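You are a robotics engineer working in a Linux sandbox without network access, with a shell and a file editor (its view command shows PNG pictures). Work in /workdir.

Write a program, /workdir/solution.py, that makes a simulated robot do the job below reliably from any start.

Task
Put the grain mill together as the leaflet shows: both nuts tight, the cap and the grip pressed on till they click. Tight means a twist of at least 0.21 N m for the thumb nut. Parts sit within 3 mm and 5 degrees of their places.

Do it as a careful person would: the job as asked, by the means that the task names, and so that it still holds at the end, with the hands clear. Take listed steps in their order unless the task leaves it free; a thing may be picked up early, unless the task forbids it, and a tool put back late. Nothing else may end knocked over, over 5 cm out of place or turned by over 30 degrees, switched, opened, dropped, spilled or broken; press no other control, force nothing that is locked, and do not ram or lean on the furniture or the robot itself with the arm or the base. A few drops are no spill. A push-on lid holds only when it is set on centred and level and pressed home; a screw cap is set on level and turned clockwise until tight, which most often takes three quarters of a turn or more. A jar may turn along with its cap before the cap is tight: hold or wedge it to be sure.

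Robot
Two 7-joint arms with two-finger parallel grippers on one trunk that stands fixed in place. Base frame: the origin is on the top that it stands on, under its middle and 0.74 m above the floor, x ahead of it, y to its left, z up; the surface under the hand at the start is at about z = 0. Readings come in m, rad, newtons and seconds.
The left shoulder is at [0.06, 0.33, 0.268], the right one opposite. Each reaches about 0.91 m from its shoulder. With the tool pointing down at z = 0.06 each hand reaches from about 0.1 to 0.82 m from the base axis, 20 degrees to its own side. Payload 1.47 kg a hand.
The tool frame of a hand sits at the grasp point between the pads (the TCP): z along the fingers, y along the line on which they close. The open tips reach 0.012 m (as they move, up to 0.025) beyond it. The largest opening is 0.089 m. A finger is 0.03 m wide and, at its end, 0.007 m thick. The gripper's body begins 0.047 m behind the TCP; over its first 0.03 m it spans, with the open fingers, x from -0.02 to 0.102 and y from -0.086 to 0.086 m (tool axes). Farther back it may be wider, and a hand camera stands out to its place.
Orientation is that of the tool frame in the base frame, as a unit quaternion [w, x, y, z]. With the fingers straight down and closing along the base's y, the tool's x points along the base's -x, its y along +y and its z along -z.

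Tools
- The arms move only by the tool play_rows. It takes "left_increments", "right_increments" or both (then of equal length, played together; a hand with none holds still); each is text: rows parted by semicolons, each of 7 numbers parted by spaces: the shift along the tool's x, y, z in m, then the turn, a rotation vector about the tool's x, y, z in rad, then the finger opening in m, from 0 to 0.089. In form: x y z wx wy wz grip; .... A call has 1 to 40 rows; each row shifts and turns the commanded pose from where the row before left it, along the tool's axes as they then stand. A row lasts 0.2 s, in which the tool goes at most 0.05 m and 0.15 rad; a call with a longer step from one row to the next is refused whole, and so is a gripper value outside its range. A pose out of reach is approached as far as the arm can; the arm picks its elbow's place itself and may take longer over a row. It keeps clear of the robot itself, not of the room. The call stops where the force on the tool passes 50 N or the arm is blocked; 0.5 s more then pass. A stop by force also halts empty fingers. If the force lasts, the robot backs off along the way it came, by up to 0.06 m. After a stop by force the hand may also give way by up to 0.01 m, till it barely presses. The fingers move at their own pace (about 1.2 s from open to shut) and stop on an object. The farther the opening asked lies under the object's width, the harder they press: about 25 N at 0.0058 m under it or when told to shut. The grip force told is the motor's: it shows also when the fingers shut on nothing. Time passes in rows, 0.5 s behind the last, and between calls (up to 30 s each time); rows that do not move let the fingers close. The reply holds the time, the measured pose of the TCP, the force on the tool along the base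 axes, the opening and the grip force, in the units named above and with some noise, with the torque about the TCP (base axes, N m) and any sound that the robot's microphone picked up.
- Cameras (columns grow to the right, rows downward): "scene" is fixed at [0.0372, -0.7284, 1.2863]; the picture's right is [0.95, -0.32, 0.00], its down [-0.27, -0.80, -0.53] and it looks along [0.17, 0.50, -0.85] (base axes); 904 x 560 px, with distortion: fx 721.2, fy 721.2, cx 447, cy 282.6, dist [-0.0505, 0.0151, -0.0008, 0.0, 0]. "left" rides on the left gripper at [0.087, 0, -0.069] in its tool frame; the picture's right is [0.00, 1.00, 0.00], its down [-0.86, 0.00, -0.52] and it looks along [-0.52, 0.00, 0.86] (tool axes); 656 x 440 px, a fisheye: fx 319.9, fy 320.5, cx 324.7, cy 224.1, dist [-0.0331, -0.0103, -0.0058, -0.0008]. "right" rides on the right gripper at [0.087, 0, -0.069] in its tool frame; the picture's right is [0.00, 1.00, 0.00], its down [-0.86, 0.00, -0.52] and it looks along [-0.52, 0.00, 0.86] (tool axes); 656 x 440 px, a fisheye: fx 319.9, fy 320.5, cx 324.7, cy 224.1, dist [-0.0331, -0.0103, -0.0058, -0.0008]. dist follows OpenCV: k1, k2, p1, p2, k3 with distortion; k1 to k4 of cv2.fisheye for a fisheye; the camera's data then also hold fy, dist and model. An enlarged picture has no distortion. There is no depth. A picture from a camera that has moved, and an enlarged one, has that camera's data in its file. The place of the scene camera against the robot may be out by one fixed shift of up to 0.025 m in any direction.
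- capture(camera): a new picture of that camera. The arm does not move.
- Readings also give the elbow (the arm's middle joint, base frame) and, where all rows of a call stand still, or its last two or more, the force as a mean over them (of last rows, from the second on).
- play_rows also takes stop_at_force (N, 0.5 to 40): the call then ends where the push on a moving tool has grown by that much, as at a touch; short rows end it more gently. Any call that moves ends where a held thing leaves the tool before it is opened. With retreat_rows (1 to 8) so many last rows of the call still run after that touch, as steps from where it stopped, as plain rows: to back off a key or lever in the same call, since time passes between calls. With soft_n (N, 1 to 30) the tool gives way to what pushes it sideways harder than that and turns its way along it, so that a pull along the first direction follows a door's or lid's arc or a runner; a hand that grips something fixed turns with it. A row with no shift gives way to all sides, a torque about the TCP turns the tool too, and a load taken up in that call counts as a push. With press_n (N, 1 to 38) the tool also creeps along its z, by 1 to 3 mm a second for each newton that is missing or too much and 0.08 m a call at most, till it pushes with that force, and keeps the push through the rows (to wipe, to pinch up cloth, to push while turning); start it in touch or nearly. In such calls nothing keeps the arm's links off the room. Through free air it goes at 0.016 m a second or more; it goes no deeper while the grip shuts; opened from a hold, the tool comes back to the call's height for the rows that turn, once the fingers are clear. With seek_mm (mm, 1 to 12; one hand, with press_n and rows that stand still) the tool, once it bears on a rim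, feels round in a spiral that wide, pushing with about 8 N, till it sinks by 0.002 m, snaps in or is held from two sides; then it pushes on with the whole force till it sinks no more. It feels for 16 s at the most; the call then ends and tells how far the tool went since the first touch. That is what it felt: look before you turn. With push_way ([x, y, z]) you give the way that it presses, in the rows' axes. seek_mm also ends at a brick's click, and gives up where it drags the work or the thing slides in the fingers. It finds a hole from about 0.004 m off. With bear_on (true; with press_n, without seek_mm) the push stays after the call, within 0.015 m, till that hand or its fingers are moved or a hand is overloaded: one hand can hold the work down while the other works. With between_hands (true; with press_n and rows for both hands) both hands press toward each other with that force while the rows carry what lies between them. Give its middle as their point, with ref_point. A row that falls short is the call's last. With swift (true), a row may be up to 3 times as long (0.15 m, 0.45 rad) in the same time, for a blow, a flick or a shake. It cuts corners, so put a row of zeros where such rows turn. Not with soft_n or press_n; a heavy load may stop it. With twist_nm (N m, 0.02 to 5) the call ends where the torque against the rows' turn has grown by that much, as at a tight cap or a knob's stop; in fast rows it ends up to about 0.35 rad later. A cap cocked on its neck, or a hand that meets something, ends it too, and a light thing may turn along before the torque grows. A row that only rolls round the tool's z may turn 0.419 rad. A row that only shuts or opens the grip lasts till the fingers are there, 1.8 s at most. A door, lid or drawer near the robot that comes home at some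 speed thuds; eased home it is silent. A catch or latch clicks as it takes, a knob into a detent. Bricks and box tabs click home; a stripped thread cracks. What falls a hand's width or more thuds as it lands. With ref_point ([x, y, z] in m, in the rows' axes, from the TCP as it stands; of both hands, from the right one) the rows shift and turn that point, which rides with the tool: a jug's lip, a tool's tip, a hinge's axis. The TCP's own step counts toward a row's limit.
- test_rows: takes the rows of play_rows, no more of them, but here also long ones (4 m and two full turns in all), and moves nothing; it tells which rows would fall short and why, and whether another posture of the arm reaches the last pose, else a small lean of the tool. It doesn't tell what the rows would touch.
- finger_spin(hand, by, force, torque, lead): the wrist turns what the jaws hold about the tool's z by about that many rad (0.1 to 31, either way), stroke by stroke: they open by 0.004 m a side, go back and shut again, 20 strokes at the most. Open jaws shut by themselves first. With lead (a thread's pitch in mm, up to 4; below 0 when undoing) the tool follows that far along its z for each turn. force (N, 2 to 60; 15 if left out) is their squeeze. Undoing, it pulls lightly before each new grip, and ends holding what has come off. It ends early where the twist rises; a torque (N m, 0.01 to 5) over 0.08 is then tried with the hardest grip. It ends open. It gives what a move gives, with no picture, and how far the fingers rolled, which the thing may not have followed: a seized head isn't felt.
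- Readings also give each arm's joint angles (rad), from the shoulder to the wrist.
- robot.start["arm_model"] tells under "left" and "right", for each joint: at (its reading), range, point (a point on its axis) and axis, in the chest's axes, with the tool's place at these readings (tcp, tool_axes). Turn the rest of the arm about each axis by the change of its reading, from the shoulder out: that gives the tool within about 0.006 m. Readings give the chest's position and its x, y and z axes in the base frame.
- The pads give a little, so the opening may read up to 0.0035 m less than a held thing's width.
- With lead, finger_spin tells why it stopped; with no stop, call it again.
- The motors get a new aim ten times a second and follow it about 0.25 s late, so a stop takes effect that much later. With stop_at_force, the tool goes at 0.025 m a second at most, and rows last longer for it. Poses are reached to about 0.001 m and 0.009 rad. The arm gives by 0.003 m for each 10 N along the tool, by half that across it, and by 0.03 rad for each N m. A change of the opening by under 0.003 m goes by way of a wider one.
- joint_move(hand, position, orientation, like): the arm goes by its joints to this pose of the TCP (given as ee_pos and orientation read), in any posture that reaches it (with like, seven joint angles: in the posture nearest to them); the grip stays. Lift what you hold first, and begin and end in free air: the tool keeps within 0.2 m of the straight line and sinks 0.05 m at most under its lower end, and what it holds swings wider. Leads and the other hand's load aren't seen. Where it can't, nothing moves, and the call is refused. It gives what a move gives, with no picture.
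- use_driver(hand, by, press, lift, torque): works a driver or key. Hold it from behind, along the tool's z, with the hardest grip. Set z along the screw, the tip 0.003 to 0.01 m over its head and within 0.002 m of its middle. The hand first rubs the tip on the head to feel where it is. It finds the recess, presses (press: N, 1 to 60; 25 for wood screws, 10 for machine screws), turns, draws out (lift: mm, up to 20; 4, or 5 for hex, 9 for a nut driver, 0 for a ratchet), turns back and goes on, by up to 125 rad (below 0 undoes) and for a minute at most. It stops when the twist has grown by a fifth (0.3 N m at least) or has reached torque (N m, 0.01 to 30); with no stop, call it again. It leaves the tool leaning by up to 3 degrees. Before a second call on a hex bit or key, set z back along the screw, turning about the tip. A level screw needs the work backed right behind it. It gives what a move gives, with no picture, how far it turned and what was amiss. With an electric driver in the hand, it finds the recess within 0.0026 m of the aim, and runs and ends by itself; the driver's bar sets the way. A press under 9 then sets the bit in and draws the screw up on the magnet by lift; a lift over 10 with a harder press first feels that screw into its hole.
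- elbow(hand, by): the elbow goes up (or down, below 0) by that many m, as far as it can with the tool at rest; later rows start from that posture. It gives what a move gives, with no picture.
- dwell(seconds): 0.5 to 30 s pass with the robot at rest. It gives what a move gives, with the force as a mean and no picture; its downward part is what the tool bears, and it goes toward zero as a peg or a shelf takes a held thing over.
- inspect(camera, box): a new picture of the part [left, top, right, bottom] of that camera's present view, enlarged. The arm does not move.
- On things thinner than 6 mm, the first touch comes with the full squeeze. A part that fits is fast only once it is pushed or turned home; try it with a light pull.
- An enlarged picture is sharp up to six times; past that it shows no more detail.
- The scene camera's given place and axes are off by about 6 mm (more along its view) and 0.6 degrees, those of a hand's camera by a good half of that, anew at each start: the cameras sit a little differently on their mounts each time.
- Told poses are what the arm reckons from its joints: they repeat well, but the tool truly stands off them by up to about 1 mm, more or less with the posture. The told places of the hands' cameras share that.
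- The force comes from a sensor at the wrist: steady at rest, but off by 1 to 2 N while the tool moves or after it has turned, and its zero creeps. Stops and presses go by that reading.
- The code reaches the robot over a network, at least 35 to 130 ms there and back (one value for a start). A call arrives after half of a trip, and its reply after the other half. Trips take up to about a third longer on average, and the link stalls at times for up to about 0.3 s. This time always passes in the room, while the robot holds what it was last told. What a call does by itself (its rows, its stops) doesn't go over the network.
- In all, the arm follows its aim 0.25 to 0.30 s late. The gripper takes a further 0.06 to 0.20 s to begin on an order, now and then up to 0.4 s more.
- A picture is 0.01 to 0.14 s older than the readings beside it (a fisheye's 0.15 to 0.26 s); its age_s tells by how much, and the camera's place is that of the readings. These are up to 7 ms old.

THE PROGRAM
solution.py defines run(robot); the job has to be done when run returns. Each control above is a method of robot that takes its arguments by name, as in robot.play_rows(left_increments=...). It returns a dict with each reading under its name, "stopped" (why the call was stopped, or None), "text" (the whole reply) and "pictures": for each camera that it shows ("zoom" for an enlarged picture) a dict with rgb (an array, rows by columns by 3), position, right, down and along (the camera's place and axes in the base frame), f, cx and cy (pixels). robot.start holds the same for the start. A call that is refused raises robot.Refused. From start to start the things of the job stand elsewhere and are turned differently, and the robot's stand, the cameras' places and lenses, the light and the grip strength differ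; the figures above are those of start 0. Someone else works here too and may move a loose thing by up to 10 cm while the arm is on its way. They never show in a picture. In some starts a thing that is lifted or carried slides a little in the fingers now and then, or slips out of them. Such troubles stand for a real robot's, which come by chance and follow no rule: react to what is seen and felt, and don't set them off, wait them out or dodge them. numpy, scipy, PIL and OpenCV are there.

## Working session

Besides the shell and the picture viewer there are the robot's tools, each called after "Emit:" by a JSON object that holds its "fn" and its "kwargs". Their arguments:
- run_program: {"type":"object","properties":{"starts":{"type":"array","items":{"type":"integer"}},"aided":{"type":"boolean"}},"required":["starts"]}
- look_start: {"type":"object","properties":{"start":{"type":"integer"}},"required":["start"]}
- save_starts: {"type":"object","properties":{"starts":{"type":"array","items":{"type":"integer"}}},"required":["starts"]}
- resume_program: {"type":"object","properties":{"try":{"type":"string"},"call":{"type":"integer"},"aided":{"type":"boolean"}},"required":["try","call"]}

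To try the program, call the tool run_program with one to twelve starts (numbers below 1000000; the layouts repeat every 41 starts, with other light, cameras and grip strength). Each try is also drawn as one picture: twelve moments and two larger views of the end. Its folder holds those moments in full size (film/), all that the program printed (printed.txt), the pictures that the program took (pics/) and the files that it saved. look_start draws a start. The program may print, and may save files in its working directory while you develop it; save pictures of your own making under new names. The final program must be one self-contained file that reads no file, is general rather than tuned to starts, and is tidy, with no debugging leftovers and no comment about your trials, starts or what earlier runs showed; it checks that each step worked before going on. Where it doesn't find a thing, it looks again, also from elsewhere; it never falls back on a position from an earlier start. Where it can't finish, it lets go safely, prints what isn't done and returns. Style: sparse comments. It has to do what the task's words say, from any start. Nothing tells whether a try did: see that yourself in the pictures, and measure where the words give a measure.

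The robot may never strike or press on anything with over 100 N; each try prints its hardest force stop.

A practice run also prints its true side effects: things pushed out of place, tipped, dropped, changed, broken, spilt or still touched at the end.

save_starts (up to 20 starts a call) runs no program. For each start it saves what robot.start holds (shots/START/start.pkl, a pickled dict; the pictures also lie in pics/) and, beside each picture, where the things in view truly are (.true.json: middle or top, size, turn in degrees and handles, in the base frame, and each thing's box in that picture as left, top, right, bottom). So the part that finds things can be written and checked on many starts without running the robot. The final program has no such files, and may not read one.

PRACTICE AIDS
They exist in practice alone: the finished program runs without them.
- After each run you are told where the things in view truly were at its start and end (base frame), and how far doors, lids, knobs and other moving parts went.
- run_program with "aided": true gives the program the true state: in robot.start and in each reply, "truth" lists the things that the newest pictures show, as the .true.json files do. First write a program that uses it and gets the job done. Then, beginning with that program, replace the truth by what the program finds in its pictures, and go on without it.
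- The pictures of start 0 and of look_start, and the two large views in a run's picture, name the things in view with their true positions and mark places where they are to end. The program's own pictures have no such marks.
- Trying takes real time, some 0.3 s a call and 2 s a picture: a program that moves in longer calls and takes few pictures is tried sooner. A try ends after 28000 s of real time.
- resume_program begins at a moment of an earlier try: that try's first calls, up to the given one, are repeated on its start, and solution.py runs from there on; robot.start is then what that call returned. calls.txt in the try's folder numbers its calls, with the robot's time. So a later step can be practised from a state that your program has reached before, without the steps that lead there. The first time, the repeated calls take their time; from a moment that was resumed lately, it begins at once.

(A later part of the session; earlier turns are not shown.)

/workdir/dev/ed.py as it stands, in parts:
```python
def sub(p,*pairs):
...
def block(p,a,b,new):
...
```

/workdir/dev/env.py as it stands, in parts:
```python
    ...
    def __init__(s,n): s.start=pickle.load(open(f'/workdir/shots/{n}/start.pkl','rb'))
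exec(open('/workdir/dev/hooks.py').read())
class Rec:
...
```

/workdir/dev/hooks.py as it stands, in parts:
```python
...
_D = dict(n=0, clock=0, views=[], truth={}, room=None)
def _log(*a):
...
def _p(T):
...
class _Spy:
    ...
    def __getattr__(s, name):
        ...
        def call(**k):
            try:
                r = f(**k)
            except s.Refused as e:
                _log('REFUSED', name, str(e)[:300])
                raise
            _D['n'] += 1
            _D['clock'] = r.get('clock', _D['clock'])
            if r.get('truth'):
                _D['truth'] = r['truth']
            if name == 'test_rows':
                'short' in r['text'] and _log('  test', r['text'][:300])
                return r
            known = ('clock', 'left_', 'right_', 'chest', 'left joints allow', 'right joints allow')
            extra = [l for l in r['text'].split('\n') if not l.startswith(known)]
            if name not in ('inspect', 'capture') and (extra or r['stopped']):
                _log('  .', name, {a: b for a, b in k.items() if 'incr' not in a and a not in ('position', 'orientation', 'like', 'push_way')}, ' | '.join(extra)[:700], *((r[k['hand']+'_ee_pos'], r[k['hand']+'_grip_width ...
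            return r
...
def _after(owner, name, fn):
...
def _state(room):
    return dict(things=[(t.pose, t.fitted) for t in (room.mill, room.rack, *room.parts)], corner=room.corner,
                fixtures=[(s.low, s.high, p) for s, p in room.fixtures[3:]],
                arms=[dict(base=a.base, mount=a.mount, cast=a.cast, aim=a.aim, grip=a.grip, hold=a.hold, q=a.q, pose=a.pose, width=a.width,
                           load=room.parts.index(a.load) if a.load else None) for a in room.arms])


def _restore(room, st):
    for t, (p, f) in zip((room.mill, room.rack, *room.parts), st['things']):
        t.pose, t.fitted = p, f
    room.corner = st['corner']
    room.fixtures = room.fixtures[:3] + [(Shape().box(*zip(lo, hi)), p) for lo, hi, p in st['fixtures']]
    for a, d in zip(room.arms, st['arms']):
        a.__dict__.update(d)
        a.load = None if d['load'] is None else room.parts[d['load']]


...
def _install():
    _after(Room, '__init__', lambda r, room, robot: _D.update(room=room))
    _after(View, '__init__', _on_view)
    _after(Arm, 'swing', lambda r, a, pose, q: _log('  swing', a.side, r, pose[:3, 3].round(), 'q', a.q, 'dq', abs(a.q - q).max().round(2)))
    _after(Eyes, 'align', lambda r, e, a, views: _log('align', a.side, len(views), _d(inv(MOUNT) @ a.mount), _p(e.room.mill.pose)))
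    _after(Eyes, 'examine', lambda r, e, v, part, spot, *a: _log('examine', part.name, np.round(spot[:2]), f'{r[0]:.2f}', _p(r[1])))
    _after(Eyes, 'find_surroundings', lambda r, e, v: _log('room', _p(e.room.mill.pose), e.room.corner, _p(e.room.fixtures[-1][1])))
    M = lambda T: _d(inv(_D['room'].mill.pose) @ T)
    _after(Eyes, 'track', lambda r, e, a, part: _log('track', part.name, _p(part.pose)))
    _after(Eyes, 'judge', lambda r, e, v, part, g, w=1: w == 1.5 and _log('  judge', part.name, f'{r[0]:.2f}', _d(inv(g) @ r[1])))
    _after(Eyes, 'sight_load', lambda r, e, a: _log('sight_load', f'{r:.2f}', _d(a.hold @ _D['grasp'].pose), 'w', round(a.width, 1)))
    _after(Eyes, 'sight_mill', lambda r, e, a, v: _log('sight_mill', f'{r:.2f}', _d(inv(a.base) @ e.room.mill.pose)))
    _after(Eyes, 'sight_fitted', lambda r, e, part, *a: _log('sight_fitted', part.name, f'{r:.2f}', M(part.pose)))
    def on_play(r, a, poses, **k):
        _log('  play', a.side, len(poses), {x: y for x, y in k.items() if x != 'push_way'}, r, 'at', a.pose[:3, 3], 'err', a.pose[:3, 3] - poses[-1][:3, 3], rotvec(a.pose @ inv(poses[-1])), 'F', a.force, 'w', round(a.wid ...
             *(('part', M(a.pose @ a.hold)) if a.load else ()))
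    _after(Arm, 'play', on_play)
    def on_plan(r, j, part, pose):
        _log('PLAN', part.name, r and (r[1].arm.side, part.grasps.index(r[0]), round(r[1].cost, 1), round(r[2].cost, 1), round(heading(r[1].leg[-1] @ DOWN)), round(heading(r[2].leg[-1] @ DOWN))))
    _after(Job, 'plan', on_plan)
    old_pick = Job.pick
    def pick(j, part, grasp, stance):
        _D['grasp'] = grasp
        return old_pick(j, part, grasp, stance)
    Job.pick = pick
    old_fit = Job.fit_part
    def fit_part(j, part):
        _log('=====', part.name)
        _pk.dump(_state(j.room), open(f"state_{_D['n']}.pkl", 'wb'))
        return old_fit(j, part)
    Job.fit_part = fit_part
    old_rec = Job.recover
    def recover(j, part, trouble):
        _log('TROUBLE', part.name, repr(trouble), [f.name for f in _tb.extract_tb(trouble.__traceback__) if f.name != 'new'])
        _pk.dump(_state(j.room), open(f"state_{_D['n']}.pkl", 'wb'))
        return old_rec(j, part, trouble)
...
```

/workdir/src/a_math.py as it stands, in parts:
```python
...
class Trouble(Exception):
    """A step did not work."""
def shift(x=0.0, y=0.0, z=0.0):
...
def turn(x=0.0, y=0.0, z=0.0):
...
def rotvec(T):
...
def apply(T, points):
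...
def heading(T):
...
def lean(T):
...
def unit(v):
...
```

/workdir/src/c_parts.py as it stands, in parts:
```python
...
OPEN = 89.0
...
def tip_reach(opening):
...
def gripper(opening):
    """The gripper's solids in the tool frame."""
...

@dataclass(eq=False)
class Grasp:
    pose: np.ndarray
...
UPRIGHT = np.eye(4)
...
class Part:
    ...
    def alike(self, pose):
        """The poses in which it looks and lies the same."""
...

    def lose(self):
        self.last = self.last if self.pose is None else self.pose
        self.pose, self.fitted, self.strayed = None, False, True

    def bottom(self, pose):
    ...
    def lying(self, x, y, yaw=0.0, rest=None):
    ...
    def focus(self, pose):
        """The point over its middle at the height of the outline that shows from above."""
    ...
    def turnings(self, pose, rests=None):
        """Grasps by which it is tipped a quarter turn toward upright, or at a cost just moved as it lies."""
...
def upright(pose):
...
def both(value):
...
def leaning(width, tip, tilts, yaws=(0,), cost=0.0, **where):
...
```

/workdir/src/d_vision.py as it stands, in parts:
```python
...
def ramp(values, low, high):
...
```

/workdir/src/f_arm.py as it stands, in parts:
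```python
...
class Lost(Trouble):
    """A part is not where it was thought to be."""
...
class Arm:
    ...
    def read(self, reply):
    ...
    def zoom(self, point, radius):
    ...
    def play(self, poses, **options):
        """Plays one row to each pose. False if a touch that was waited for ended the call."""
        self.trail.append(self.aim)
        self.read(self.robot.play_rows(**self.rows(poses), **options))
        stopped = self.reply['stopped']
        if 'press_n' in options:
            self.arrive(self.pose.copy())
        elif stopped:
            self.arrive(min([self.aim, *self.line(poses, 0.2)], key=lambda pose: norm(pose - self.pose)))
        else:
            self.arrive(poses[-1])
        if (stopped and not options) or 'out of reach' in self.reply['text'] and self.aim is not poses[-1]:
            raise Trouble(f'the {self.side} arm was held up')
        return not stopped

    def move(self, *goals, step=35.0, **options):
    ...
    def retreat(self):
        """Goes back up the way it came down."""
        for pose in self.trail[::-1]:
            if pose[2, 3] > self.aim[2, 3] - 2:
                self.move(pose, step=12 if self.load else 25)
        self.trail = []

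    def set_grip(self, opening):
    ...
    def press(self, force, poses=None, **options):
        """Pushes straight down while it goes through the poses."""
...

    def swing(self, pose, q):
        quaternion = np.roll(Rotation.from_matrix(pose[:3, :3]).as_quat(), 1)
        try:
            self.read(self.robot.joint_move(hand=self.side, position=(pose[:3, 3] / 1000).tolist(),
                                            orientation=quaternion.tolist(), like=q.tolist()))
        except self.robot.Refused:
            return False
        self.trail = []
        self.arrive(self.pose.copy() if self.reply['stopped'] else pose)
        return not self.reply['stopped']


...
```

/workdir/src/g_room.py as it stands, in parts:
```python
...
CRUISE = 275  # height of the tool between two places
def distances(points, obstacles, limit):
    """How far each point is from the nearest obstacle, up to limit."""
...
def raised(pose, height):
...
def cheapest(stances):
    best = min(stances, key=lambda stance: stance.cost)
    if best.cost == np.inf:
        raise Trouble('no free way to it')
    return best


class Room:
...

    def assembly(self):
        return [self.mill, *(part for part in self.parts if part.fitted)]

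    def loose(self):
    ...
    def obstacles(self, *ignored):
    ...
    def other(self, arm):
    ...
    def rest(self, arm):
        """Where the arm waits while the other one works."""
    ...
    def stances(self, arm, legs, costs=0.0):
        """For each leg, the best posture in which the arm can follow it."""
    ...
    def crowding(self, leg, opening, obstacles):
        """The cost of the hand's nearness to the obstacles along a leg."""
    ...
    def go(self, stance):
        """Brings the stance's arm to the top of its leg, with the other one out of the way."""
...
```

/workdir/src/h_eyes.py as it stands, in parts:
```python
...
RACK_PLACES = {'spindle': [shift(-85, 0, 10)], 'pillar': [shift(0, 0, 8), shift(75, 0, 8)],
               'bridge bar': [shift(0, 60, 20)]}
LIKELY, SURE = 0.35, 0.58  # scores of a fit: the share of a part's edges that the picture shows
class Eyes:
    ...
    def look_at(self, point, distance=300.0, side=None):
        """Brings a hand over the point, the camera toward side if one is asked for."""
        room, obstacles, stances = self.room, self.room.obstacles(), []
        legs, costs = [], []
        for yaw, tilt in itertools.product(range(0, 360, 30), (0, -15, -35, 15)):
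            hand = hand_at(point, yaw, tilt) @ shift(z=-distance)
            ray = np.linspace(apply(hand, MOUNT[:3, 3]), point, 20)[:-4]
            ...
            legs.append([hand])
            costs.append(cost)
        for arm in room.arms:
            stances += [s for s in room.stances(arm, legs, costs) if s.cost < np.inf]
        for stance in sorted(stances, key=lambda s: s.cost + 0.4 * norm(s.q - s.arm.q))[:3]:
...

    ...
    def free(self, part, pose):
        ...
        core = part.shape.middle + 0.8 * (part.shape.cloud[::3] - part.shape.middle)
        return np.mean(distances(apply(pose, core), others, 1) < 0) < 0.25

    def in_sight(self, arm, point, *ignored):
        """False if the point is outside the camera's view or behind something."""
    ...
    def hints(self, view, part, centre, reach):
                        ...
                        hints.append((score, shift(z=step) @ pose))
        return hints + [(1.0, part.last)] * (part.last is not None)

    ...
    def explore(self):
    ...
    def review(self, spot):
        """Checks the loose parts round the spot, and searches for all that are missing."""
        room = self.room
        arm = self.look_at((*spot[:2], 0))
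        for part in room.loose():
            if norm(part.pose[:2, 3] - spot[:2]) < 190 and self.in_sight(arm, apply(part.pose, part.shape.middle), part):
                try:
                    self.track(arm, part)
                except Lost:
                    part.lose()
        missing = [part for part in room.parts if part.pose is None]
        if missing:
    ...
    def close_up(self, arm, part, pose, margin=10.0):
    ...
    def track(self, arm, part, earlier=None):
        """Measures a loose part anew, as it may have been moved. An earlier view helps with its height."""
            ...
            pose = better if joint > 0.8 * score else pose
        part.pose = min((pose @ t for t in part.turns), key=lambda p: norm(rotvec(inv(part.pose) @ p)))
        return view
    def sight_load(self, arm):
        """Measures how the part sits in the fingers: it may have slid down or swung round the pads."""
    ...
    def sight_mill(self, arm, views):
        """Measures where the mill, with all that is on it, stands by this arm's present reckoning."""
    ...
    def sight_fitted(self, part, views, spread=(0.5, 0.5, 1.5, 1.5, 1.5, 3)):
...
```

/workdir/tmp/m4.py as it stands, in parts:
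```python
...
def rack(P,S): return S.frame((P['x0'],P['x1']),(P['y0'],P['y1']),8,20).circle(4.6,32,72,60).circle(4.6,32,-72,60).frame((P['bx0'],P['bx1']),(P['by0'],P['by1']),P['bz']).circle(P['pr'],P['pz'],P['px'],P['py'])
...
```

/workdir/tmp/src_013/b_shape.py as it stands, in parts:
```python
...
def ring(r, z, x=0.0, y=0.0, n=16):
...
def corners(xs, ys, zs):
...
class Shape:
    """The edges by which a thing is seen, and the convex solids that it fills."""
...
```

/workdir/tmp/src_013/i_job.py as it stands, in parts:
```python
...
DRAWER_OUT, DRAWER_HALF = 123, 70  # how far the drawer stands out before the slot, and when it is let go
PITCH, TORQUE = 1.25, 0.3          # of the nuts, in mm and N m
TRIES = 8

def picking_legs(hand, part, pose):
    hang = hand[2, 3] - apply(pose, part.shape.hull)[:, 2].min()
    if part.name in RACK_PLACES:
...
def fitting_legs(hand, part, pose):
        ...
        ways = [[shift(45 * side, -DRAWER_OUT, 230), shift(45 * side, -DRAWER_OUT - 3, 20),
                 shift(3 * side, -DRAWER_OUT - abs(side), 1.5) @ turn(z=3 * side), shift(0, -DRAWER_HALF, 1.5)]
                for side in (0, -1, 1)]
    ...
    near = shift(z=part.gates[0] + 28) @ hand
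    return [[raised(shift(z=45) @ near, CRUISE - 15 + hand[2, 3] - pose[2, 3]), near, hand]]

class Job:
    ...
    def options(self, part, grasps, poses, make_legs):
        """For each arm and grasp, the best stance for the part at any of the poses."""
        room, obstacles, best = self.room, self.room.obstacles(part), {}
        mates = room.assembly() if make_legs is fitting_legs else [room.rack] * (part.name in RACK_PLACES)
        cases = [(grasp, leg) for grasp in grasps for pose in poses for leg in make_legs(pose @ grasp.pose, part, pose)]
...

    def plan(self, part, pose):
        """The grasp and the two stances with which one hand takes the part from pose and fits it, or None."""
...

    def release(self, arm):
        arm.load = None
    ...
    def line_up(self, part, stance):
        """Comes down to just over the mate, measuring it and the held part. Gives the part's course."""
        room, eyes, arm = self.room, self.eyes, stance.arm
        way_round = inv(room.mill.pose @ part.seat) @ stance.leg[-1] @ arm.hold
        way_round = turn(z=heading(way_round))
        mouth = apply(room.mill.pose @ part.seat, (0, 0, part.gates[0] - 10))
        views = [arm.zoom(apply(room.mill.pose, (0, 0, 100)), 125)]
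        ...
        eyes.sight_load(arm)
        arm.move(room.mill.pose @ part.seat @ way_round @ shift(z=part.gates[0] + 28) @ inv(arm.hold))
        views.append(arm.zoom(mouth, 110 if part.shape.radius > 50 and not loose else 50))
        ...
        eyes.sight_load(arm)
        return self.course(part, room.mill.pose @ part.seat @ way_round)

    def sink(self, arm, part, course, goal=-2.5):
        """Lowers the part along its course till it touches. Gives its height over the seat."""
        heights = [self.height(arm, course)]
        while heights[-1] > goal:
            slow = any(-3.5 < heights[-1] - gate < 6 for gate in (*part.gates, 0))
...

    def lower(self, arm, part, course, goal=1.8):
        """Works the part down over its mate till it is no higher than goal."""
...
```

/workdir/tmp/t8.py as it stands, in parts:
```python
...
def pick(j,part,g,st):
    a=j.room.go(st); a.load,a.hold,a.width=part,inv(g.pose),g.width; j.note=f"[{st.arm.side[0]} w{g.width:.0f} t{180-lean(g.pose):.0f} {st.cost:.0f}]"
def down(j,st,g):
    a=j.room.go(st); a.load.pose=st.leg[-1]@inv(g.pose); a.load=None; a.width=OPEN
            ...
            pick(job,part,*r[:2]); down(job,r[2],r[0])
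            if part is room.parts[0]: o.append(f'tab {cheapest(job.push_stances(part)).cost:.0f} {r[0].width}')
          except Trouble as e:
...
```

```bash
cd /workdir; python - <<'E'
exec(open('dev/ed.py').read())
J='src/i_job.py'
sub(J,("PITCH, TORQUE = 1.25, 0.3          # of the nuts, in mm and N m\n","PITCH, STROKE = 1.25, 170          # of the nuts' thread, and of the hand that turns them\n"),
("hand[2, 3] - apply(pose, part.shape.hull)[:, 2].min()","hand[2, 3] - part.bottom(pose)"),
("abs(side), 1.5) @ turn(z=3 * side), shift(0, -DRAWER_HALF, 1.5)]","abs(side), 0.8) @ turn(z=3 * side), shift(0, -DRAWER_HALF, 0.8)]"),
("    return [[raised(shift(z=45) @ near, CRUISE - 15 + hand[2, 3] - pose[2, 3]), near, hand]]",
 "    strokes = [hand @ turn(z=STROKE * k / 2) for k in (-1, 0, 1, 0)] * (part.name == 'thumb nut')\n    return [[raised(shift(z=45) @ near, CRUISE - 15 + hand[2, 3] - pose[2, 3]), near, hand, *strokes]]"),
("room.assembly() if make_legs is fitting_legs else","room.assembly() if room.on_course(part, poses[0]) else"),
("        for arm in room.arms:\n            for (grasp, _), stance","        for arm in room.arms * bool(cases):\n            for (grasp, _), stance"))
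block(J,"    def plan(self","    def release(",'''    def placings(self, part, grasps, make_legs=fitting_legs):
        return self.options(part, grasps, part.alike(self.room.seat(part)), make_legs)

    def plan(self, part, pose):
        """The grasp and the two stances with which one hand takes the part from pose and fits it, or None."""
        grasps = part.grasps
        if not upright(pose):
            grasps = [grasp for grasp in part.turnings(pose) if part.name == 'spindle' and upright(grasp.rest)]
        picks, places = self.options(part, grasps, part.alike(pose), picking_legs), self.placings(part, grasps)
        plans = [(key[1], picks[key], places[key]) for key in picks if key in places]
        return min(plans, key=lambda plan: plan[1].cost + plan[2].cost, default=None)

    def workable(self, part, pose):
        if upright(pose) or part.name == 'spindle':
            return self.plan(part, pose)
        tipping = [grasp for grasp in part.turnings(pose) if not grasp.cost]
        return self.options(part, tipping, part.alike(pose), picking_legs)

    def free_spot(self, part, arm, grasp, choosy=True):
        """A stance for setting the part down where a hand can go on with it, or None."""
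        room = self.room
        front, left = room.corner
        spots = corners(np.arange(130, front - 130, 35), np.arange(left - 1080, left - 130, 35), (4,))
        space = distances(spots, [*room.obstacles(part), self.drawer_way()], 150) - part.shape.radius
        strain = abs(norm(spots[:, :2] - arm.chain.shoulder[:2], axis=1) - 380)
        order = np.argsort(ramp(strain, 60, 200) + ramp(space, 90, 20))
        fingers = apply(part.lying(0, 0, rest=grasp.rest) @ grasp.pose, gripper(grasp.opening).hull)
        lift = shift(z=np.clip(1 - fingers[:, 2].min(), 0, 6))
        for x, y, _ in spots[order][space[order] > 20][:24:3]:
            poses = [lift @ part.lying(x, y, yaw, grasp.rest) for yaw in range(0, 360, 20)]
            stance = self.options(part, [grasp], poses, picking_legs).get((arm, grasp))
            if stance and (not choosy or self.workable(part, inv(lift) @ stance.leg[-1] @ inv(grasp.pose))):
                return stance

    def drawer_way(self):
        drawer = self.room.parts[0]
        return Shape().box(both(65), (-80 if drawer.fitted else -215, -65), (0, 60)), self.room.mill.pose

    def move_aside(self, part):
        """Puts the part on a better spot, nearer to upright if it has fallen over. False if no hand can take it."""
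        grasps = [*part.grasps, *part.holds] if upright(part.pose) else part.turnings(part.pose)
        if part.name == 'spindle':
            grasps = [grasp for grasp in grasps if grasp.rest is not None and not upright(grasp.rest)]
        picks = self.options(part, grasps, part.alike(part.pose), picking_legs)
        for (arm, grasp), start in sorted(picks.items(), key=lambda pick: pick[1].cost)[:12]:
            goal = self.free_spot(part, arm, grasp)
            if goal:
                self.pick(part, grasp, start)
                self.set_down(goal)
                return True
        return False

    def make_room(self, part):
        """Moves the part, or else the nearest of its neighbours."""
        cloud = apply(part.pose, part.shape.cloud)
        gaps = {other: distances(cloud, [(other.shape, other.pose)], 99).min() for other in self.room.loose()}
        neighbours = sorted((other for other in gaps if gaps[other] < 90 and other is not part), key=gaps.get)
        if not any(map(self.move_aside, (part, *neighbours))):
            raise Trouble('no hand can take it')

    def set_down(self, stance):
        arm, part = self.room.go(stance), stance.arm.load
        self.eyes.sight_load(arm)
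        pose = stance.leg[-1] @ inv(arm.grasp.pose)
        hand = pose @ inv(arm.hold)
        arm.move(shift(z=30) @ stance.leg[1])
        arm.move(stance.leg[1], shift(z=5) @ hand, shift(z=-3) @ hand, step=(5, 5, 1), stop_at_force=4)
        if norm(arm.pose[:3, 3] - hand[:3, 3]) > 6:
            self.room.dead_ends.append(stance)
            raise Lost('something lies on the spot that was meant for it')
        self.release(arm)
        part.pose = shift(z=-part.bottom(pose)) @ pose
        arm.retreat()

    def take(self, part, grasp, stance):
        """Comes down to the part, looking at it twice, and grips it."""
        room, arm = self.room, self.room.go(stance)
        top, near, planned = stance.leg
        part.pose, approach, view = part.nearest(part.pose, planned @ inv(grasp.pose)), inv(planned) @ near, None
        with contextlib.suppress(Lost):
            view = self.eyes.track(arm, part)
        hand = part.pose @ grasp.pose
        if room.crowding([top, hand @ approach, hand], grasp.opening, room.obstacles(part)) == np.inf:
            room.dead_ends.append(stance)
            raise Trouble('the hand cannot get at it')
        if norm(rotvec(inv(planned) @ hand)) < 20:
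            arm.grip = grasp.opening
            arm.move(hand @ approach)
            self.eyes.track(arm, part, view)
        hand = part.pose @ grasp.pose
        if norm(rotvec(inv(planned) @ hand)) >= 20:
            raise Trouble('it has been turned')
        if not arm.move(hand @ shift(*6 * unit(approach[:3, 3])), hand, step=(5, 1.5), stop_at_force=6):
            if norm(arm.pose[:3, 3] - hand[:3, 3]) > 3:
                room.dead_ends.append(stance)
                raise Lost('the fingers met something on their way to it')
            arm.move(shift(z=1) @ arm.aim)
        arm.set_grip(grasp.width - 12)
        if not -4.2 < arm.width - grasp.width < 3:
            room.dead_ends.append(stance)
            raise Lost('the fingers did not close on it')
        part.last = part.pose
        arm.load, arm.grasp, arm.hold, arm.clamp = part, grasp, inv(grasp.pose), arm.width

    def pick(self, part, grasp, stance):
        self.take(part, grasp, stance)
        top, near, hand = stance.leg
        stance.arm.move(stance.arm.aim @ inv(hand) @ near, top, step=(8, 35))

''')
sub(J,("""        way_round = inv(room.mill.pose @ part.seat) @ stance.leg[-1] @ arm.hold
        way_round = turn(z=heading(way_round))
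        mouth = apply(room.mill.pose @ part.seat,""","""        way_round = part.nearest(UPRIGHT, inv(room.seat(part)) @ stance.leg[-1] @ inv(arm.grasp.pose))
        mouth = apply(room.seat(part),"""),
("arm.move(room.mill.pose @ part.seat @ way_round","arm.move(room.seat(part) @ way_round"),
("self.course(part, room.mill.pose @ part.seat @ way_round)","self.course(part, room.seat(part) @ way_round)"),
("""    def sink(self, arm, part, course, goal=-2.5):""","""    def sink(self, arm, part, course):"""),
("        heights = [self.height(arm, course)]\n        while heights[-1] > goal:","        heights = [max(-2, self.height(arm, course))]\n        while heights[-1] > -2.5:"))
block(J,"    def lower(self",None,'''    def lower(self, arm, part, course, goal=1.5):
        """Works the part down over its mate till it is no higher than goal."""
        if self.sink(arm, part, course) < goal:
            return
        for attempt in range(0 if part.name == 'spindle' else 4):
            self.eyes.sight_load(arm)
            if attempt % 2 and part.period:
                swings = 5 * np.sin(np.linspace(0, 2 * np.pi, 17))
                arm.press(4, [arm.aim @ arm.hold @ turn(z=angle) @ inv(arm.hold) for angle in swings])
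            elif self.height(arm, course) > goal:
                arm.press(8, seek_mm=3)
            if self.sink(arm, part, course) < goal + 1.5:
                return
        for aside in np.vstack([np.zeros(3), ring(2, 0, n=6), ring(3.6, 0, n=10)]):
            arm.move(shift(z=4) @ arm.aim)
            self.eyes.sight_load(arm)
            arm.move(shift(*aside) @ course(self.height(arm, course)) @ inv(arm.hold), step=1, stop_at_force=8)
            if self.sink(arm, part, lambda height: shift(*aside) @ course(height)) < goal + 1.5:
                return
        raise Trouble('it does not go down to its seat')

    def insert(self, arm, part, course):
        self.lower(arm, part, course)
        self.release(arm)

    def slide_in(self, stance):
        """Sets the drawer on the apron and slides it half-way into its slot."""
        room, eyes, arm = self.room, self.eyes, stance.arm
        way = [inv(room.mill.pose) @ hand @ arm.hold for hand in stance.leg[1:]]
        eyes.sight_mill(arm, [arm.zoom(apply(room.mill.pose, (0, 0, 100)), 125)])
        eyes.sight_load(arm)
        arm.move(shift(z=55) @ room.mill.pose @ way[0] @ inv(arm.hold))
        eyes.sight_load(arm)
        over, mouth, inside = (room.mill.pose @ pose @ inv(arm.hold) for pose in way)
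        if not arm.move(over, step=5, stop_at_force=6):
            raise Lost('something lies before the slot')
        for aside, up in itertools.product((0, 1.8, -1.8), (0, -1.2, 1.2)):
            offset = shift(*aside * room.mill.pose[:2, 0], up)
            arm.move(offset @ mouth, step=3, stop_at_force=10)
            if arm.move(offset @ inside, step=3, stop_at_force=6):
                self.release(arm)
                return arm.retreat()
        raise Trouble('it does not go into the slot')

    def push_stances(self, drawer):
        """Ways to push the drawer home: by its tab, or with shut fingers against the tab's end."""
        room, seat = self.room, self.room.seat(drawer)
        pushes = leaning(0, 26, (0, -25, 25, -45, 45), (0, 180), 3, y=-83.6 - 7, inset=1)
        pushes += leaning(0, 20, (0,), both(90), y=-83.6 - 15) + leaning(7.8, 13, (0,), both(90), y=-82)
        starts = [seat @ shift(0, -DRAWER_HALF - 11 * (not push.width)) @ push.pose for push in pushes]
        legs = [[raised(start, CRUISE), start, seat @ push.pose] for push, start in zip(pushes, starts)]
        costs = [push.cost + room.crowding(leg, push.opening, room.obstacles(drawer))
                 for push, leg in zip(pushes, legs)]
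        return {stance: push for arm in room.arms for stance, push in zip(room.stances(arm, legs, costs), pushes)}

    def push_home(self, drawer):
        room, seat, pushes = self.room, self.room.seat(drawer), self.push_stances(drawer)
        stance = cheapest(pushes)
        arm = room.go(stance)
        start, end = arm.base @ inv(room.mill.pose) @ stance.leg[1:]
        arm.grip = pushes[stance].opening * bool(pushes[stance].width)
        arm.move(shift(z=35) @ start)
        if not arm.move(start, step=5, stop_at_force=6):
            room.dead_ends.append(stance)
            raise Lost('the fingers met something on their way to its tab')
        arm.set_grip(0)
        unhindered = arm.move(*(shift(*far * seat[:3, 1]) @ end for far in (-9, 5)), step=(5, 1), stop_at_force=8)
        short = (end - arm.pose)[:3, 3] @ seat[:3, 1]
        arm.set_grip(pushes[stance].opening * bool(pushes[stance].width))
        arm.move(*(shift(*-8 * seat[:2, 1], up) @ arm.aim for up in (0, 45)), step=10)
        if unhindered or short > 9:
            raise Trouble('it did not go in to its stop')
        drawer.pose = seat
        self.confirm(arm, drawer, 2.5)

    def stroke(self, arm, part, course, sweep, step, torque):
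        """Takes a new grip on the nut and turns it. True if its resistance rose to the torque."""
        height = max(0, part.pose[2, 3] - course(0)[2, 3])
        middle = course(height) @ arm.grasp.pose
        arm.set_grip(arm.clamp + 8)
        arm.roll(-sweep / 2 - heading(inv(middle) @ arm.aim))
        arm.move(middle @ turn(z=-sweep / 2))
        arm.set_grip(arm.clamp - 8)
        resisted = not arm.roll(sweep, step, PITCH * (height > 0), twist_nm=torque)
        part.pose = course(height - PITCH * (heading(inv(middle) @ arm.pose) + sweep / 2) / 360)
        return resisted

    def screw_on(self, arm, part, course):
        self.lower(arm, part, course, part.gates[-1] + 1.5)
        part.pose, arm.load = course(min(self.height(arm, course), part.gates[-1])), None
        stroke, torque = functools.partial(self.stroke, arm, part, course), 0.3
        for count in range(1, 26):
            if not stroke(STROKE, 22, 0.15):
                continue
            if part.pose[2, 3] - course(0)[2, 3] < 4:
                if all(stroke(60, 1.5, torque) for _ in range(2)):
                    return self.release(arm)
                torque = max(0.24, torque - 0.02)
            elif stroke(60, 1.5, 0.15):
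                for _ in range(count + 1):
                    stroke(-STROKE, 12, 1.0)
                raise Trouble('it jams on the thread')
        raise Trouble('it does not get tight')

    def click_on(self, arm, part, course):
        """Sets the part on, then presses on its top with shut fingers till it snaps."""
        arm.heard = ''
        self.lower(arm, part, course, 5)
        over = arm.aim @ shift(z=-45)
        top = shift(*course(part.shape.high[2] + tip_reach(0))[:3, 3] - over[:3, 3]) @ over
        self.release(arm)
        arm.set_grip(0)
        arm.move(shift(z=7) @ top, shift(z=-3) @ top, step=(5, 1), stop_at_force=4)
        for force in (14, 22, 32):
            arm.press(force, [arm.aim] * 6)
            if 'snap' in arm.heard:
                self.snapped.add(part)
                break
        arm.move(over, step=10)
        arm.set_grip(OPEN)
        part.pose = course(0)
        if part not in self.snapped:
            raise Trouble('it does not click')

    def confirm(self, arm, part, tolerance=4.5):
        """Backs away and checks in pictures that the part sits in its place."""
        room, eyes, expected = self.room, self.eyes, part.pose
        views = [eyes.close_up(arm, part, expected)]
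        arm.move(raised(shift(z=40) @ arm.aim, CRUISE))
        arm.set_grip(OPEN)
        for side in (None, 180, 90, 270):
            arm = eyes.look_at(part.focus(expected), 200, side) if side else arm
            views.append(eyes.close_up(arm, part, expected))
            score = eyes.sight_fitted(part, views[-2:])
            off, part.pose = inv(room.seat(part)) @ part.pose, expected
            if score > LIKELY and norm(off[:3, 3]) < tolerance and lean(off) < 4:
                part.pose, part.fitted = room.seat(part) @ turn(z=heading(off)), True
                return
        raise Lost('it is not in its place')

    def fetch(self, part):
        """Takes the part up, moving things aside if need be. Gives the stance for fitting it."""
        arm = self.room.active
        if arm.load is part:
            return cheapest([stance for stance in self.placings(part, [arm.grasp]).values() if stance.arm is arm])
        for _ in range(5):
            plan = self.plan(part, part.pose)
            if plan:
                self.pick(part, *plan[:2])
                return plan[2]
            self.make_room(part)
        raise Trouble('no hand can take it to its place')

    def fit_drawer(self, drawer):
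        room = self.room
        if not room.on_course(drawer, drawer.pose):
            for part in room.loose():
                in_the_way = distances(apply(part.pose, part.shape.cloud), [self.drawer_way()], 1).min() < 0
                if in_the_way and part is not drawer:
                    self.move_aside(part)
            goal = self.fetch(drawer)
            room.go(goal)
            self.slide_in(goal)
        self.push_home(drawer)

    def fit_part(self, part):
        room = self.room
        if part.name == 'meal drawer':
            return self.fit_drawer(part)
        if part in room.loose() and room.on_course(part, part.pose):
            grasps = {stance: key[1] for key, stance in self.placings(part, part.grasps, picking_legs).items()}
            goal = cheapest(grasps)
            self.take(part, grasps[goal], goal)
            course = self.course(part, part.nearest(room.seat(part), part.pose))
        else:
            goal = self.fetch(part)
            room.go(goal)
            course = self.line_up(part, goal)
        methods = {'thumb nut': self.screw_on, 'spindle cap': self.click_on, 'crank grip': self.click_on}
        methods.get(part.name, self.insert)(goal.arm, part, course)
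        self.confirm(goal.arm, part)

    def let_go(self, keep=None):
        """Draws the working hand back and sets down what it holds."""
        room, arm = self.room, self.room.active
        if not arm.load:
            arm.set_grip(arm.width + 12)
        arm.retreat()
        part = arm.load
        if part and part is not keep:
            if part.name == 'spindle':
                socket = room.rack.pose @ RACK_PLACES['spindle'][0]
                spots = self.options(part, [arm.grasp], part.alike(socket), picking_legs).get((arm, arm.grasp)),
            else:
                spots = (self.free_spot(part, arm, arm.grasp, choosy) for choosy in (True, False))
            self.set_down(cheapest(itertools.islice(filter(None, spots), 1)))
        if not arm.load:
            arm.set_grip(OPEN)

    def recover(self, part, trouble):
        spot = self.room.active.pose[:3, 3]
        self.let_go(keep=part if part.name == 'spindle' else None)
        if isinstance(trouble, Lost) and not self.room.active.load:
            self.eyes.review(spot)

    def assemble(self):
        for part in self.room.parts:
            trouble = None
            for _ in range(TRIES):
                try:
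                    if trouble:
                        self.recover(part, trouble)
                    if part.pose is None:
                        raise Lost('it was not found')
                    self.fit_part(part)
                    break
                except Trouble as error:
                    trouble = error
            else:
                raise Trouble(f'{part.name}: {trouble}')


def run(robot):
    job = Job(robot)
    room = job.room
    try:
        job.eyes.explore()
        job.assemble()
    except (Trouble, robot.Refused) as trouble:
        print(f'Stopped ({trouble}). Not fitted:', ', '.join(part.name for part in room.parts if not part.fitted))
        with contextlib.suppress(Trouble, robot.Refused):
            job.let_go()
    with contextlib.suppress(Trouble):
        room.go(room.rest(room.active))
''')
sub('src/c_parts.py',("    def lose(self):",'''    def nearest(self, pose, other):
        """Of the poses that look like pose, the one that is turned least against other."""
        return max((pose @ t for t in self.turns), key=lambda p: np.trace(other[:3, :3].T @ p[:3, :3]))

    def lose(self):'''))
sub('src/f_arm.py',("        if 'press_n' in options:","        if 'press_n' in options or stopped and 'twist_nm' in options:"),
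("    def swing(self",'''    def roll(self, angle, step=22.0, pitch=0.0, **options):
        angles = np.linspace(0, angle, max(1, int(np.ceil(abs(angle) / step))) + 1)[1:]
        return self.play([self.aim @ shift(z=pitch * a / 360) @ turn(z=a) for a in angles], **options)

    def swing(self'''),
("""        for pose in self.trail[::-1]:
            if pose[2, 3] > self.aim[2, 3] - 2:""","""        for pose in self.trail[::-1]:
            if pose[2, 3] > self.aim[2, 3] - 2 and norm(pose[:3, 3] - self.aim[:3, 3]) > 5:"""))
sub('src/g_room.py',("@dataclass\nclass Stance","@dataclass(eq=False)\nclass Stance"),
("key=lambda stance: stance.cost)\n    if best.cost","key=lambda stance: stance.cost, default=None)\n    if best is None or best.cost"),
("    def assembly(self):",'''    def seat(self, part):
        crank = self.part('crank')
        swung = heading(crank.pose) - heading(self.mill.pose) if part.name == 'crank grip' and crank.fitted else 0
        return self.mill.pose @ turn(z=swung) @ part.seat

    def on_course(self, part, pose):
        """True if the part, at this pose, is on its seat or has begun to go onto it."""
        if part.seat is None:
            return False
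        x, y, z = (inv(self.seat(part)) @ pose)[:3, 3]
        if part.name == 'meal drawer':
            return abs(x) < 6 and -105 < y < 5 and abs(z) < 5
        return np.hypot(x, y) < 6 and -5 < z < part.gates[0] + 3 and lean(pose) < 10

    def assembly(self):'''))
sub('src/h_eyes.py',("        part.pose = min((pose @ t for t in part.turns), key=lambda p: norm(rotvec(inv(part.pose) @ p)))","        part.pose = part.nearest(pose, part.pose)"),
("        return np.mean(distances(apply(pose, core), others, 1) < 0) < 0.25","        return np.mean(distances(apply(pose, core), others, 1) < 0) < 0.25 or self.room.on_course(part, pose)"),
("        return hints + [(1.0, part.last)] * (part.last is not None)","""        if part.strayed and part is next(other for other in room.parts if not other.fitted):
            hints += [(0.5, room.seat(part) @ shift(z=height)) for height in {0, *part.gates}]
        return hints + [(0.6, part.last)] * (part.last is not None)"""))
block('src/h_eyes.py',"        for part in room.loose():\n            if norm","        missing =",'''        for part in room.loose():
            if norm(part.pose[:2, 3] - spot[:2]) < 190 and self.in_sight(arm, part.focus(part.pose), part):
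                try:
                    self.track(arm, part)
                except Lost:
                    part.lose()
''')
sub('dev/hooks.py',("""    old_pick = Job.pick
    def pick(j, part, grasp, stance):
        _D['grasp'] = grasp
        return old_pick(j, part, grasp, stance)
    Job.pick = pick
""",""),("_D['grasp'].pose","a.grasp.pose"),("lambda r, e, a, part: _log('track'","lambda r, e, a, part, *x: _log('track'"),
("part.grasps.index(r[0])","round(r[0].width), round(180 - lean(r[0].pose))"),("round(r[1].cost, 1), round(r[2].cost, 1)","round(r[1].cost), round(r[2].cost)"),
("lambda r, e, v, part, spot, *a: _log('examine', part.name, np.round(spot[:2]),","lambda r, e, v, part, g: _log('examine', part.name, _p(g),"),
("    _after(Eyes, 'find_surr","    _after(Eyes, 'identify', lambda r, e, a, part, g: part.strayed and _log('identify', part.name, f'{r[0]:.2f}', _p(r[1])))\n    _after(Part, 'lose', lambda r, part: _log('LOSE', part.name))\n    _after(Eyes, 'find_surr"),
("'left joints allow', 'right joints allow')","'left joints allow', 'right joints allow', 'stops so far', 'hardest press')"),
("things=[(t.pose, t.fitted) for t in (room.mill, room.rack, *room.parts)],","things=[(t.pose, t.fitted) for t in (room.mill, room.rack, *room.parts)], more=[(t.last, t.strayed) for t in room.parts], active=room.arms.index(room.active),"),
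("hold=a.hold, q=a.q,","hold=a.hold, clamp=a.clamp, trail=list(a.trail), grasp=a.grasp and dict(a.grasp.__dict__), q=a.q,"),
("    room.corner = st['corner']\n","    for t, (l, s) in zip(room.parts, st.get('more', ())):\n        t.last, t.strayed = l, s\n    room.corner, room.active = st['corner'], room.arms[st.get('active', 0)]\n"),
("        a.load = None if d","        a.grasp = d.get('grasp') and Grasp(**d['grasp'])\n        a.load = None if d"),
("if f.name != 'new']","if f.name not in ('new', 'assemble', 'fit_part', '<genexpr>', 'follow')]"))
sub('tmp/t8.py',("a.load,a.hold,a.width=part,inv(g.pose),g.width;","a.load,a.hold,a.width,a.grasp=part,inv(g.pose),g.width,g;"),("def down(j,st,g):","def down(j,st,g=None):\n    g=st.arm.grasp"),("job.push_stances(part)","job.push_stances(part)"))
E
./build.sh dev/hooks.py dev/main_job.py; (OMP_NUM_THREADS=1 python tmp/t8.py 1 3 5 7 & OMP_NUM_THREADS=1 python tmp/t8.py 9 11 19 2; wait) | sort -n
```

```text
2030 solution.pyTraceback (most recent call last):
  File "/workdir/tmp/t8.py", line 24, in <module>
    pick(job,part,*r[:2]); down(job,r[2],r[0])
    ~~~~^^^^^^^^^^^^^^^^^
  File "/workdir/tmp/t8.py", line 6, in pick
    a=j.room.go(st); a.load,a.hold,a.width,a.grasp=part,inv(g.pose),g.width,g; j.note=f"[{st.arm.side[0]} w{g.width:.0f} t{180-lean(g.pose):.0f} {st.cost:.0f}]"
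  File "/workdir/src/g_room.py", line 234, in go
    if len(stance.leg) > 2 and not stance.arm.reaches(*stance.leg[1:], *stance.leg[1::-1]):
                                   ~~~~~~~~~~~~~~~~~~^^^^^^^^^^^^^^^^^^^^^^^^^^^^^^^^^^^^^
  File "/workdir/src/f_arm.py", line 86, in reaches
    return 'fall short' not in self.robot.test_rows(**self.rows(self.line(goals, 30)[:40]))['text']
                               ^^^^^^^^^^^^^^^^^^^^
AttributeError: 'FakeRobot' object has no attribute 'test_rows'
Traceback (most recent call last):
  File "/workdir/tmp/t8.py", line 15, in <module>
    try: job.move_aside(part); o.append('clear '+part.name+job.note)
         ~~~~~~~~~~~~~~^^^^^^
  File "/workdir/src/i_job.py", line 98, in move_aside
    self.pick(part, grasp, start)
    ~~~~~~~~~^^^^^^^^^^^^^^^^^^^^
  File "/workdir/tmp/t8.py", line 6, in pick
    a=j.room.go(st); a.load,a.hold,a.width,a.grasp=part,inv(g.pose),g.width,g; j.note=f"[{st.arm.side[0]} w{g.width:.0f} t{180-lean(g.pose):.0f} {st.cost:.0f}]"
  File "/workdir/src/g_room.py", line 234, in go
    if len(stance.leg) > 2 and not stance.arm.reaches(*stance.leg[1:], *stance.leg[1::-1]):
                                   ~~~~~~~~~~~~~~~~~~^^^^^^^^^^^^^^^^^^^^^^^^^^^^^^^^^^^^^
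  File "/workdir/src/f_arm.py", line 86, in reaches
    return 'fall short' not in self.robot.test_rows(**self.rows(self.line(goals, 30)[:40]))['text']
                               ^^^^^^^^^^^^^^^^^^^^
AttributeError: 'FakeRobot' object has no attribute 'test_rows'
```

```bash
cd /workdir && wc -l src/*.py && cat build.sh && cat src/a_math.py src/b_shape.py
```

```text
   66 src/a_math.py
   95 src/b_shape.py
  351 src/c_parts.py
  202 src/d_vision.py
   59 src/e_kin.py
  147 src/f_arm.py
  239 src/g_room.py
  281 src/h_eyes.py
  441 src/i_job.py
 1881 total
#!/bin/bash
# build.sh [dev files...]
cd /workdir; cat src/*.py "$@" > solution.py; python -m py_compile solution.py && wc -l solution.py
"""Puts the grain mill together. Lengths are in mm, angles in degrees, poses are 4 x 4 matrices."""
import contextlib
import functools
import itertools
import time
from dataclasses import dataclass

import cv2
import numpy as np
from scipy.optimize import least_squares
from scipy.sparse.csgraph import dijkstra
from scipy.spatial import ConvexHull
from scipy.spatial.transform import Rotation

norm = np.linalg.norm
inv = np.linalg.inv


class Trouble(Exception):
    """A step did not work."""


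def shift(x=0.0, y=0.0, z=0.0):
    T = np.eye(4)
    T[:3, 3] = x, y, z
    return T


def turn(x=0.0, y=0.0, z=0.0):
    T = np.eye(4)
    T[:3, :3] = cv2.Rodrigues(np.radians([x, y, z]))[0]
    return T


def twist(v):
    return shift(*v[:3]) @ turn(*v[3:])


def rotvec(T):
    return Rotation.from_matrix(T[:3, :3]).as_rotvec(degrees=True)


def apply(T, points):
    return np.asarray(points, float) @ T[:3, :3].T + T[:3, 3]


def heading(T):
    return np.degrees(np.arctan2(T[1, 0], T[0, 0]))


def lean(T):
    return np.degrees(np.arccos(np.clip(T[2, 2], -1, 1)))


def spun(pose, point, yaw):
    return shift(*point) @ turn(z=yaw) @ shift(*-point) @ pose


def wrap(angle, period=360.0):
    return (angle + period / 2) % period - period / 2


def unit(v):
    return v / np.maximum(norm(v, axis=-1, keepdims=True), 1e-12)


# ---------------------------------------------------------------- shapes

def ring(r, z, x=0.0, y=0.0, n=16):
    a = (np.arange(n) + 0.5) * 2 * np.pi / n
    return np.c_[x + r * np.cos(a), y + r * np.sin(a), np.full(n, z)]


def corners(xs, ys, zs):
    return np.array(list(itertools.product(xs, ys, zs)), float)


class Shape:
    """The edges by which a thing is seen, and the convex solids that it fills."""

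    def __init__(self):
        self.points, self.tangents = np.zeros((0, 3)), np.zeros((0, 3))
        self.flanks = np.zeros((0, 5))
        self.solids, self.facets, self.hull = [], [], np.zeros((0, 3))

    def edge(self, points, tangents):
        self.points = np.vstack([self.points, points])
        self.tangents = np.vstack([self.tangents, unit(np.broadcast_to(tangents, points.shape))])
        return self

    def line(self, a, b, n=8):
        a, b = np.array(a, float), np.array(b, float)
        return self.edge(a + np.linspace(0.12, 0.88, n)[:, None] * (b - a), b - a)

    def circle(self, r, z, x=0.0, y=0.0, n=32):
        return self.edge(ring(r, z, x, y, n), np.cross([0, 0, 1], ring(1, 0, n=n)))

    def frame(self, xs, ys, z, n=8):
        for x, y in zip(xs, ys):
            self.line((x, ys[0], z), (x, ys[1], z), n).line((xs[0], y, z), (xs[1], y, z), n)
        return self

    def solid(self, points):
        convex = ConvexHull(points)
        self.solids.append(np.unique(convex.equations.round(5), axis=0))
        self.facets.extend(points[convex.simplices])
        self.hull = np.vstack([self.hull, points])
        self.low, self.high = self.hull.min(0), self.hull.max(0)
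        self.middle = (self.low + self.high) / 2
        self.radius = norm(self.hull - self.middle, axis=1).max()
        return self

    def box(self, xs, ys, zs, n=0):
        for x, y in itertools.product(xs, ys):
            self.line((x, y, zs[0]), (x, y, zs[1]), n)
        return self.solid(corners(xs, ys, zs))

    def drum(self, r, z0, z1, x=0.0, y=0.0, n=6, top=None):
        top = r if top is None else top
        rows = [(x, y, z0 + k * (z1 - z0), r + k * (top - r), (top - r) / (z1 - z0))
                for k in np.linspace(0.1, 0.9, n)]
        self.flanks = np.vstack([self.flanks, *rows])
        return self.solid(np.vstack([ring(r, z0, x, y), ring(top, z1, x, y)]))

    def outline(self, eye):
        """Edge points and tangents, with the round flanks' outlines as seen from eye."""
        x, y, z, r, slope = self.flanks.T
        far = np.hypot(eye[0] - x, eye[1] - y)
        cosine = (r + slope * (eye[2] - z)) / np.maximum(far, 1e-6)
        seen = abs(cosine) < 0.9
        points, tangents = [self.points], [self.tangents]
        for side in (1, -1):
            a = np.arctan2(eye[1] - y, eye[0] - x) + side * np.arccos(cosine.clip(-1, 1))
            points.append(np.c_[x + r * np.cos(a), y + r * np.sin(a), z])
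            tangents.append(unit(np.c_[slope * np.cos(a), slope * np.sin(a), np.ones(len(a))]))
        return np.vstack(points), np.vstack(tangents), np.r_[np.ones(len(self.points), bool), seen, seen]

    def hides(self, eye, points, slack=0.25):
        hidden, rays = np.zeros(len(points), bool), eye - points - 15 * unit(eye - points)
        for planes in self.solids:
            start = points @ planes[:, :3].T + planes[:, 3] + slack
            rate = rays @ planes[:, :3].T
            at = -start / np.where(abs(rate) < 1e-9, 1e-9, rate)
            hidden |= np.where(rate < 0, at, 0).max(1) < np.where(rate >= 0, at, 1).min(1)
        return hidden

    def distance(self, points):
        return np.min([(points @ p[:, :3].T + p[:, 3]).max(1) for p in self.solids], axis=0)

    def cloud(self):
        """Points all over the surface."""
        points = []
        for facet in self.facets:
            n = int(norm(facet - np.roll(facet, 1, 0), axis=1).max() / 4) + 1
            i, j = np.triu_indices(n + 1)
            points.append(np.c_[i, j - i, n - j] / n @ facet)
        points = np.vstack(points)
        return np.vstack([self.hull, points[np.unique((points / 6).round(), axis=0, return_index=True)[1]]])
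```

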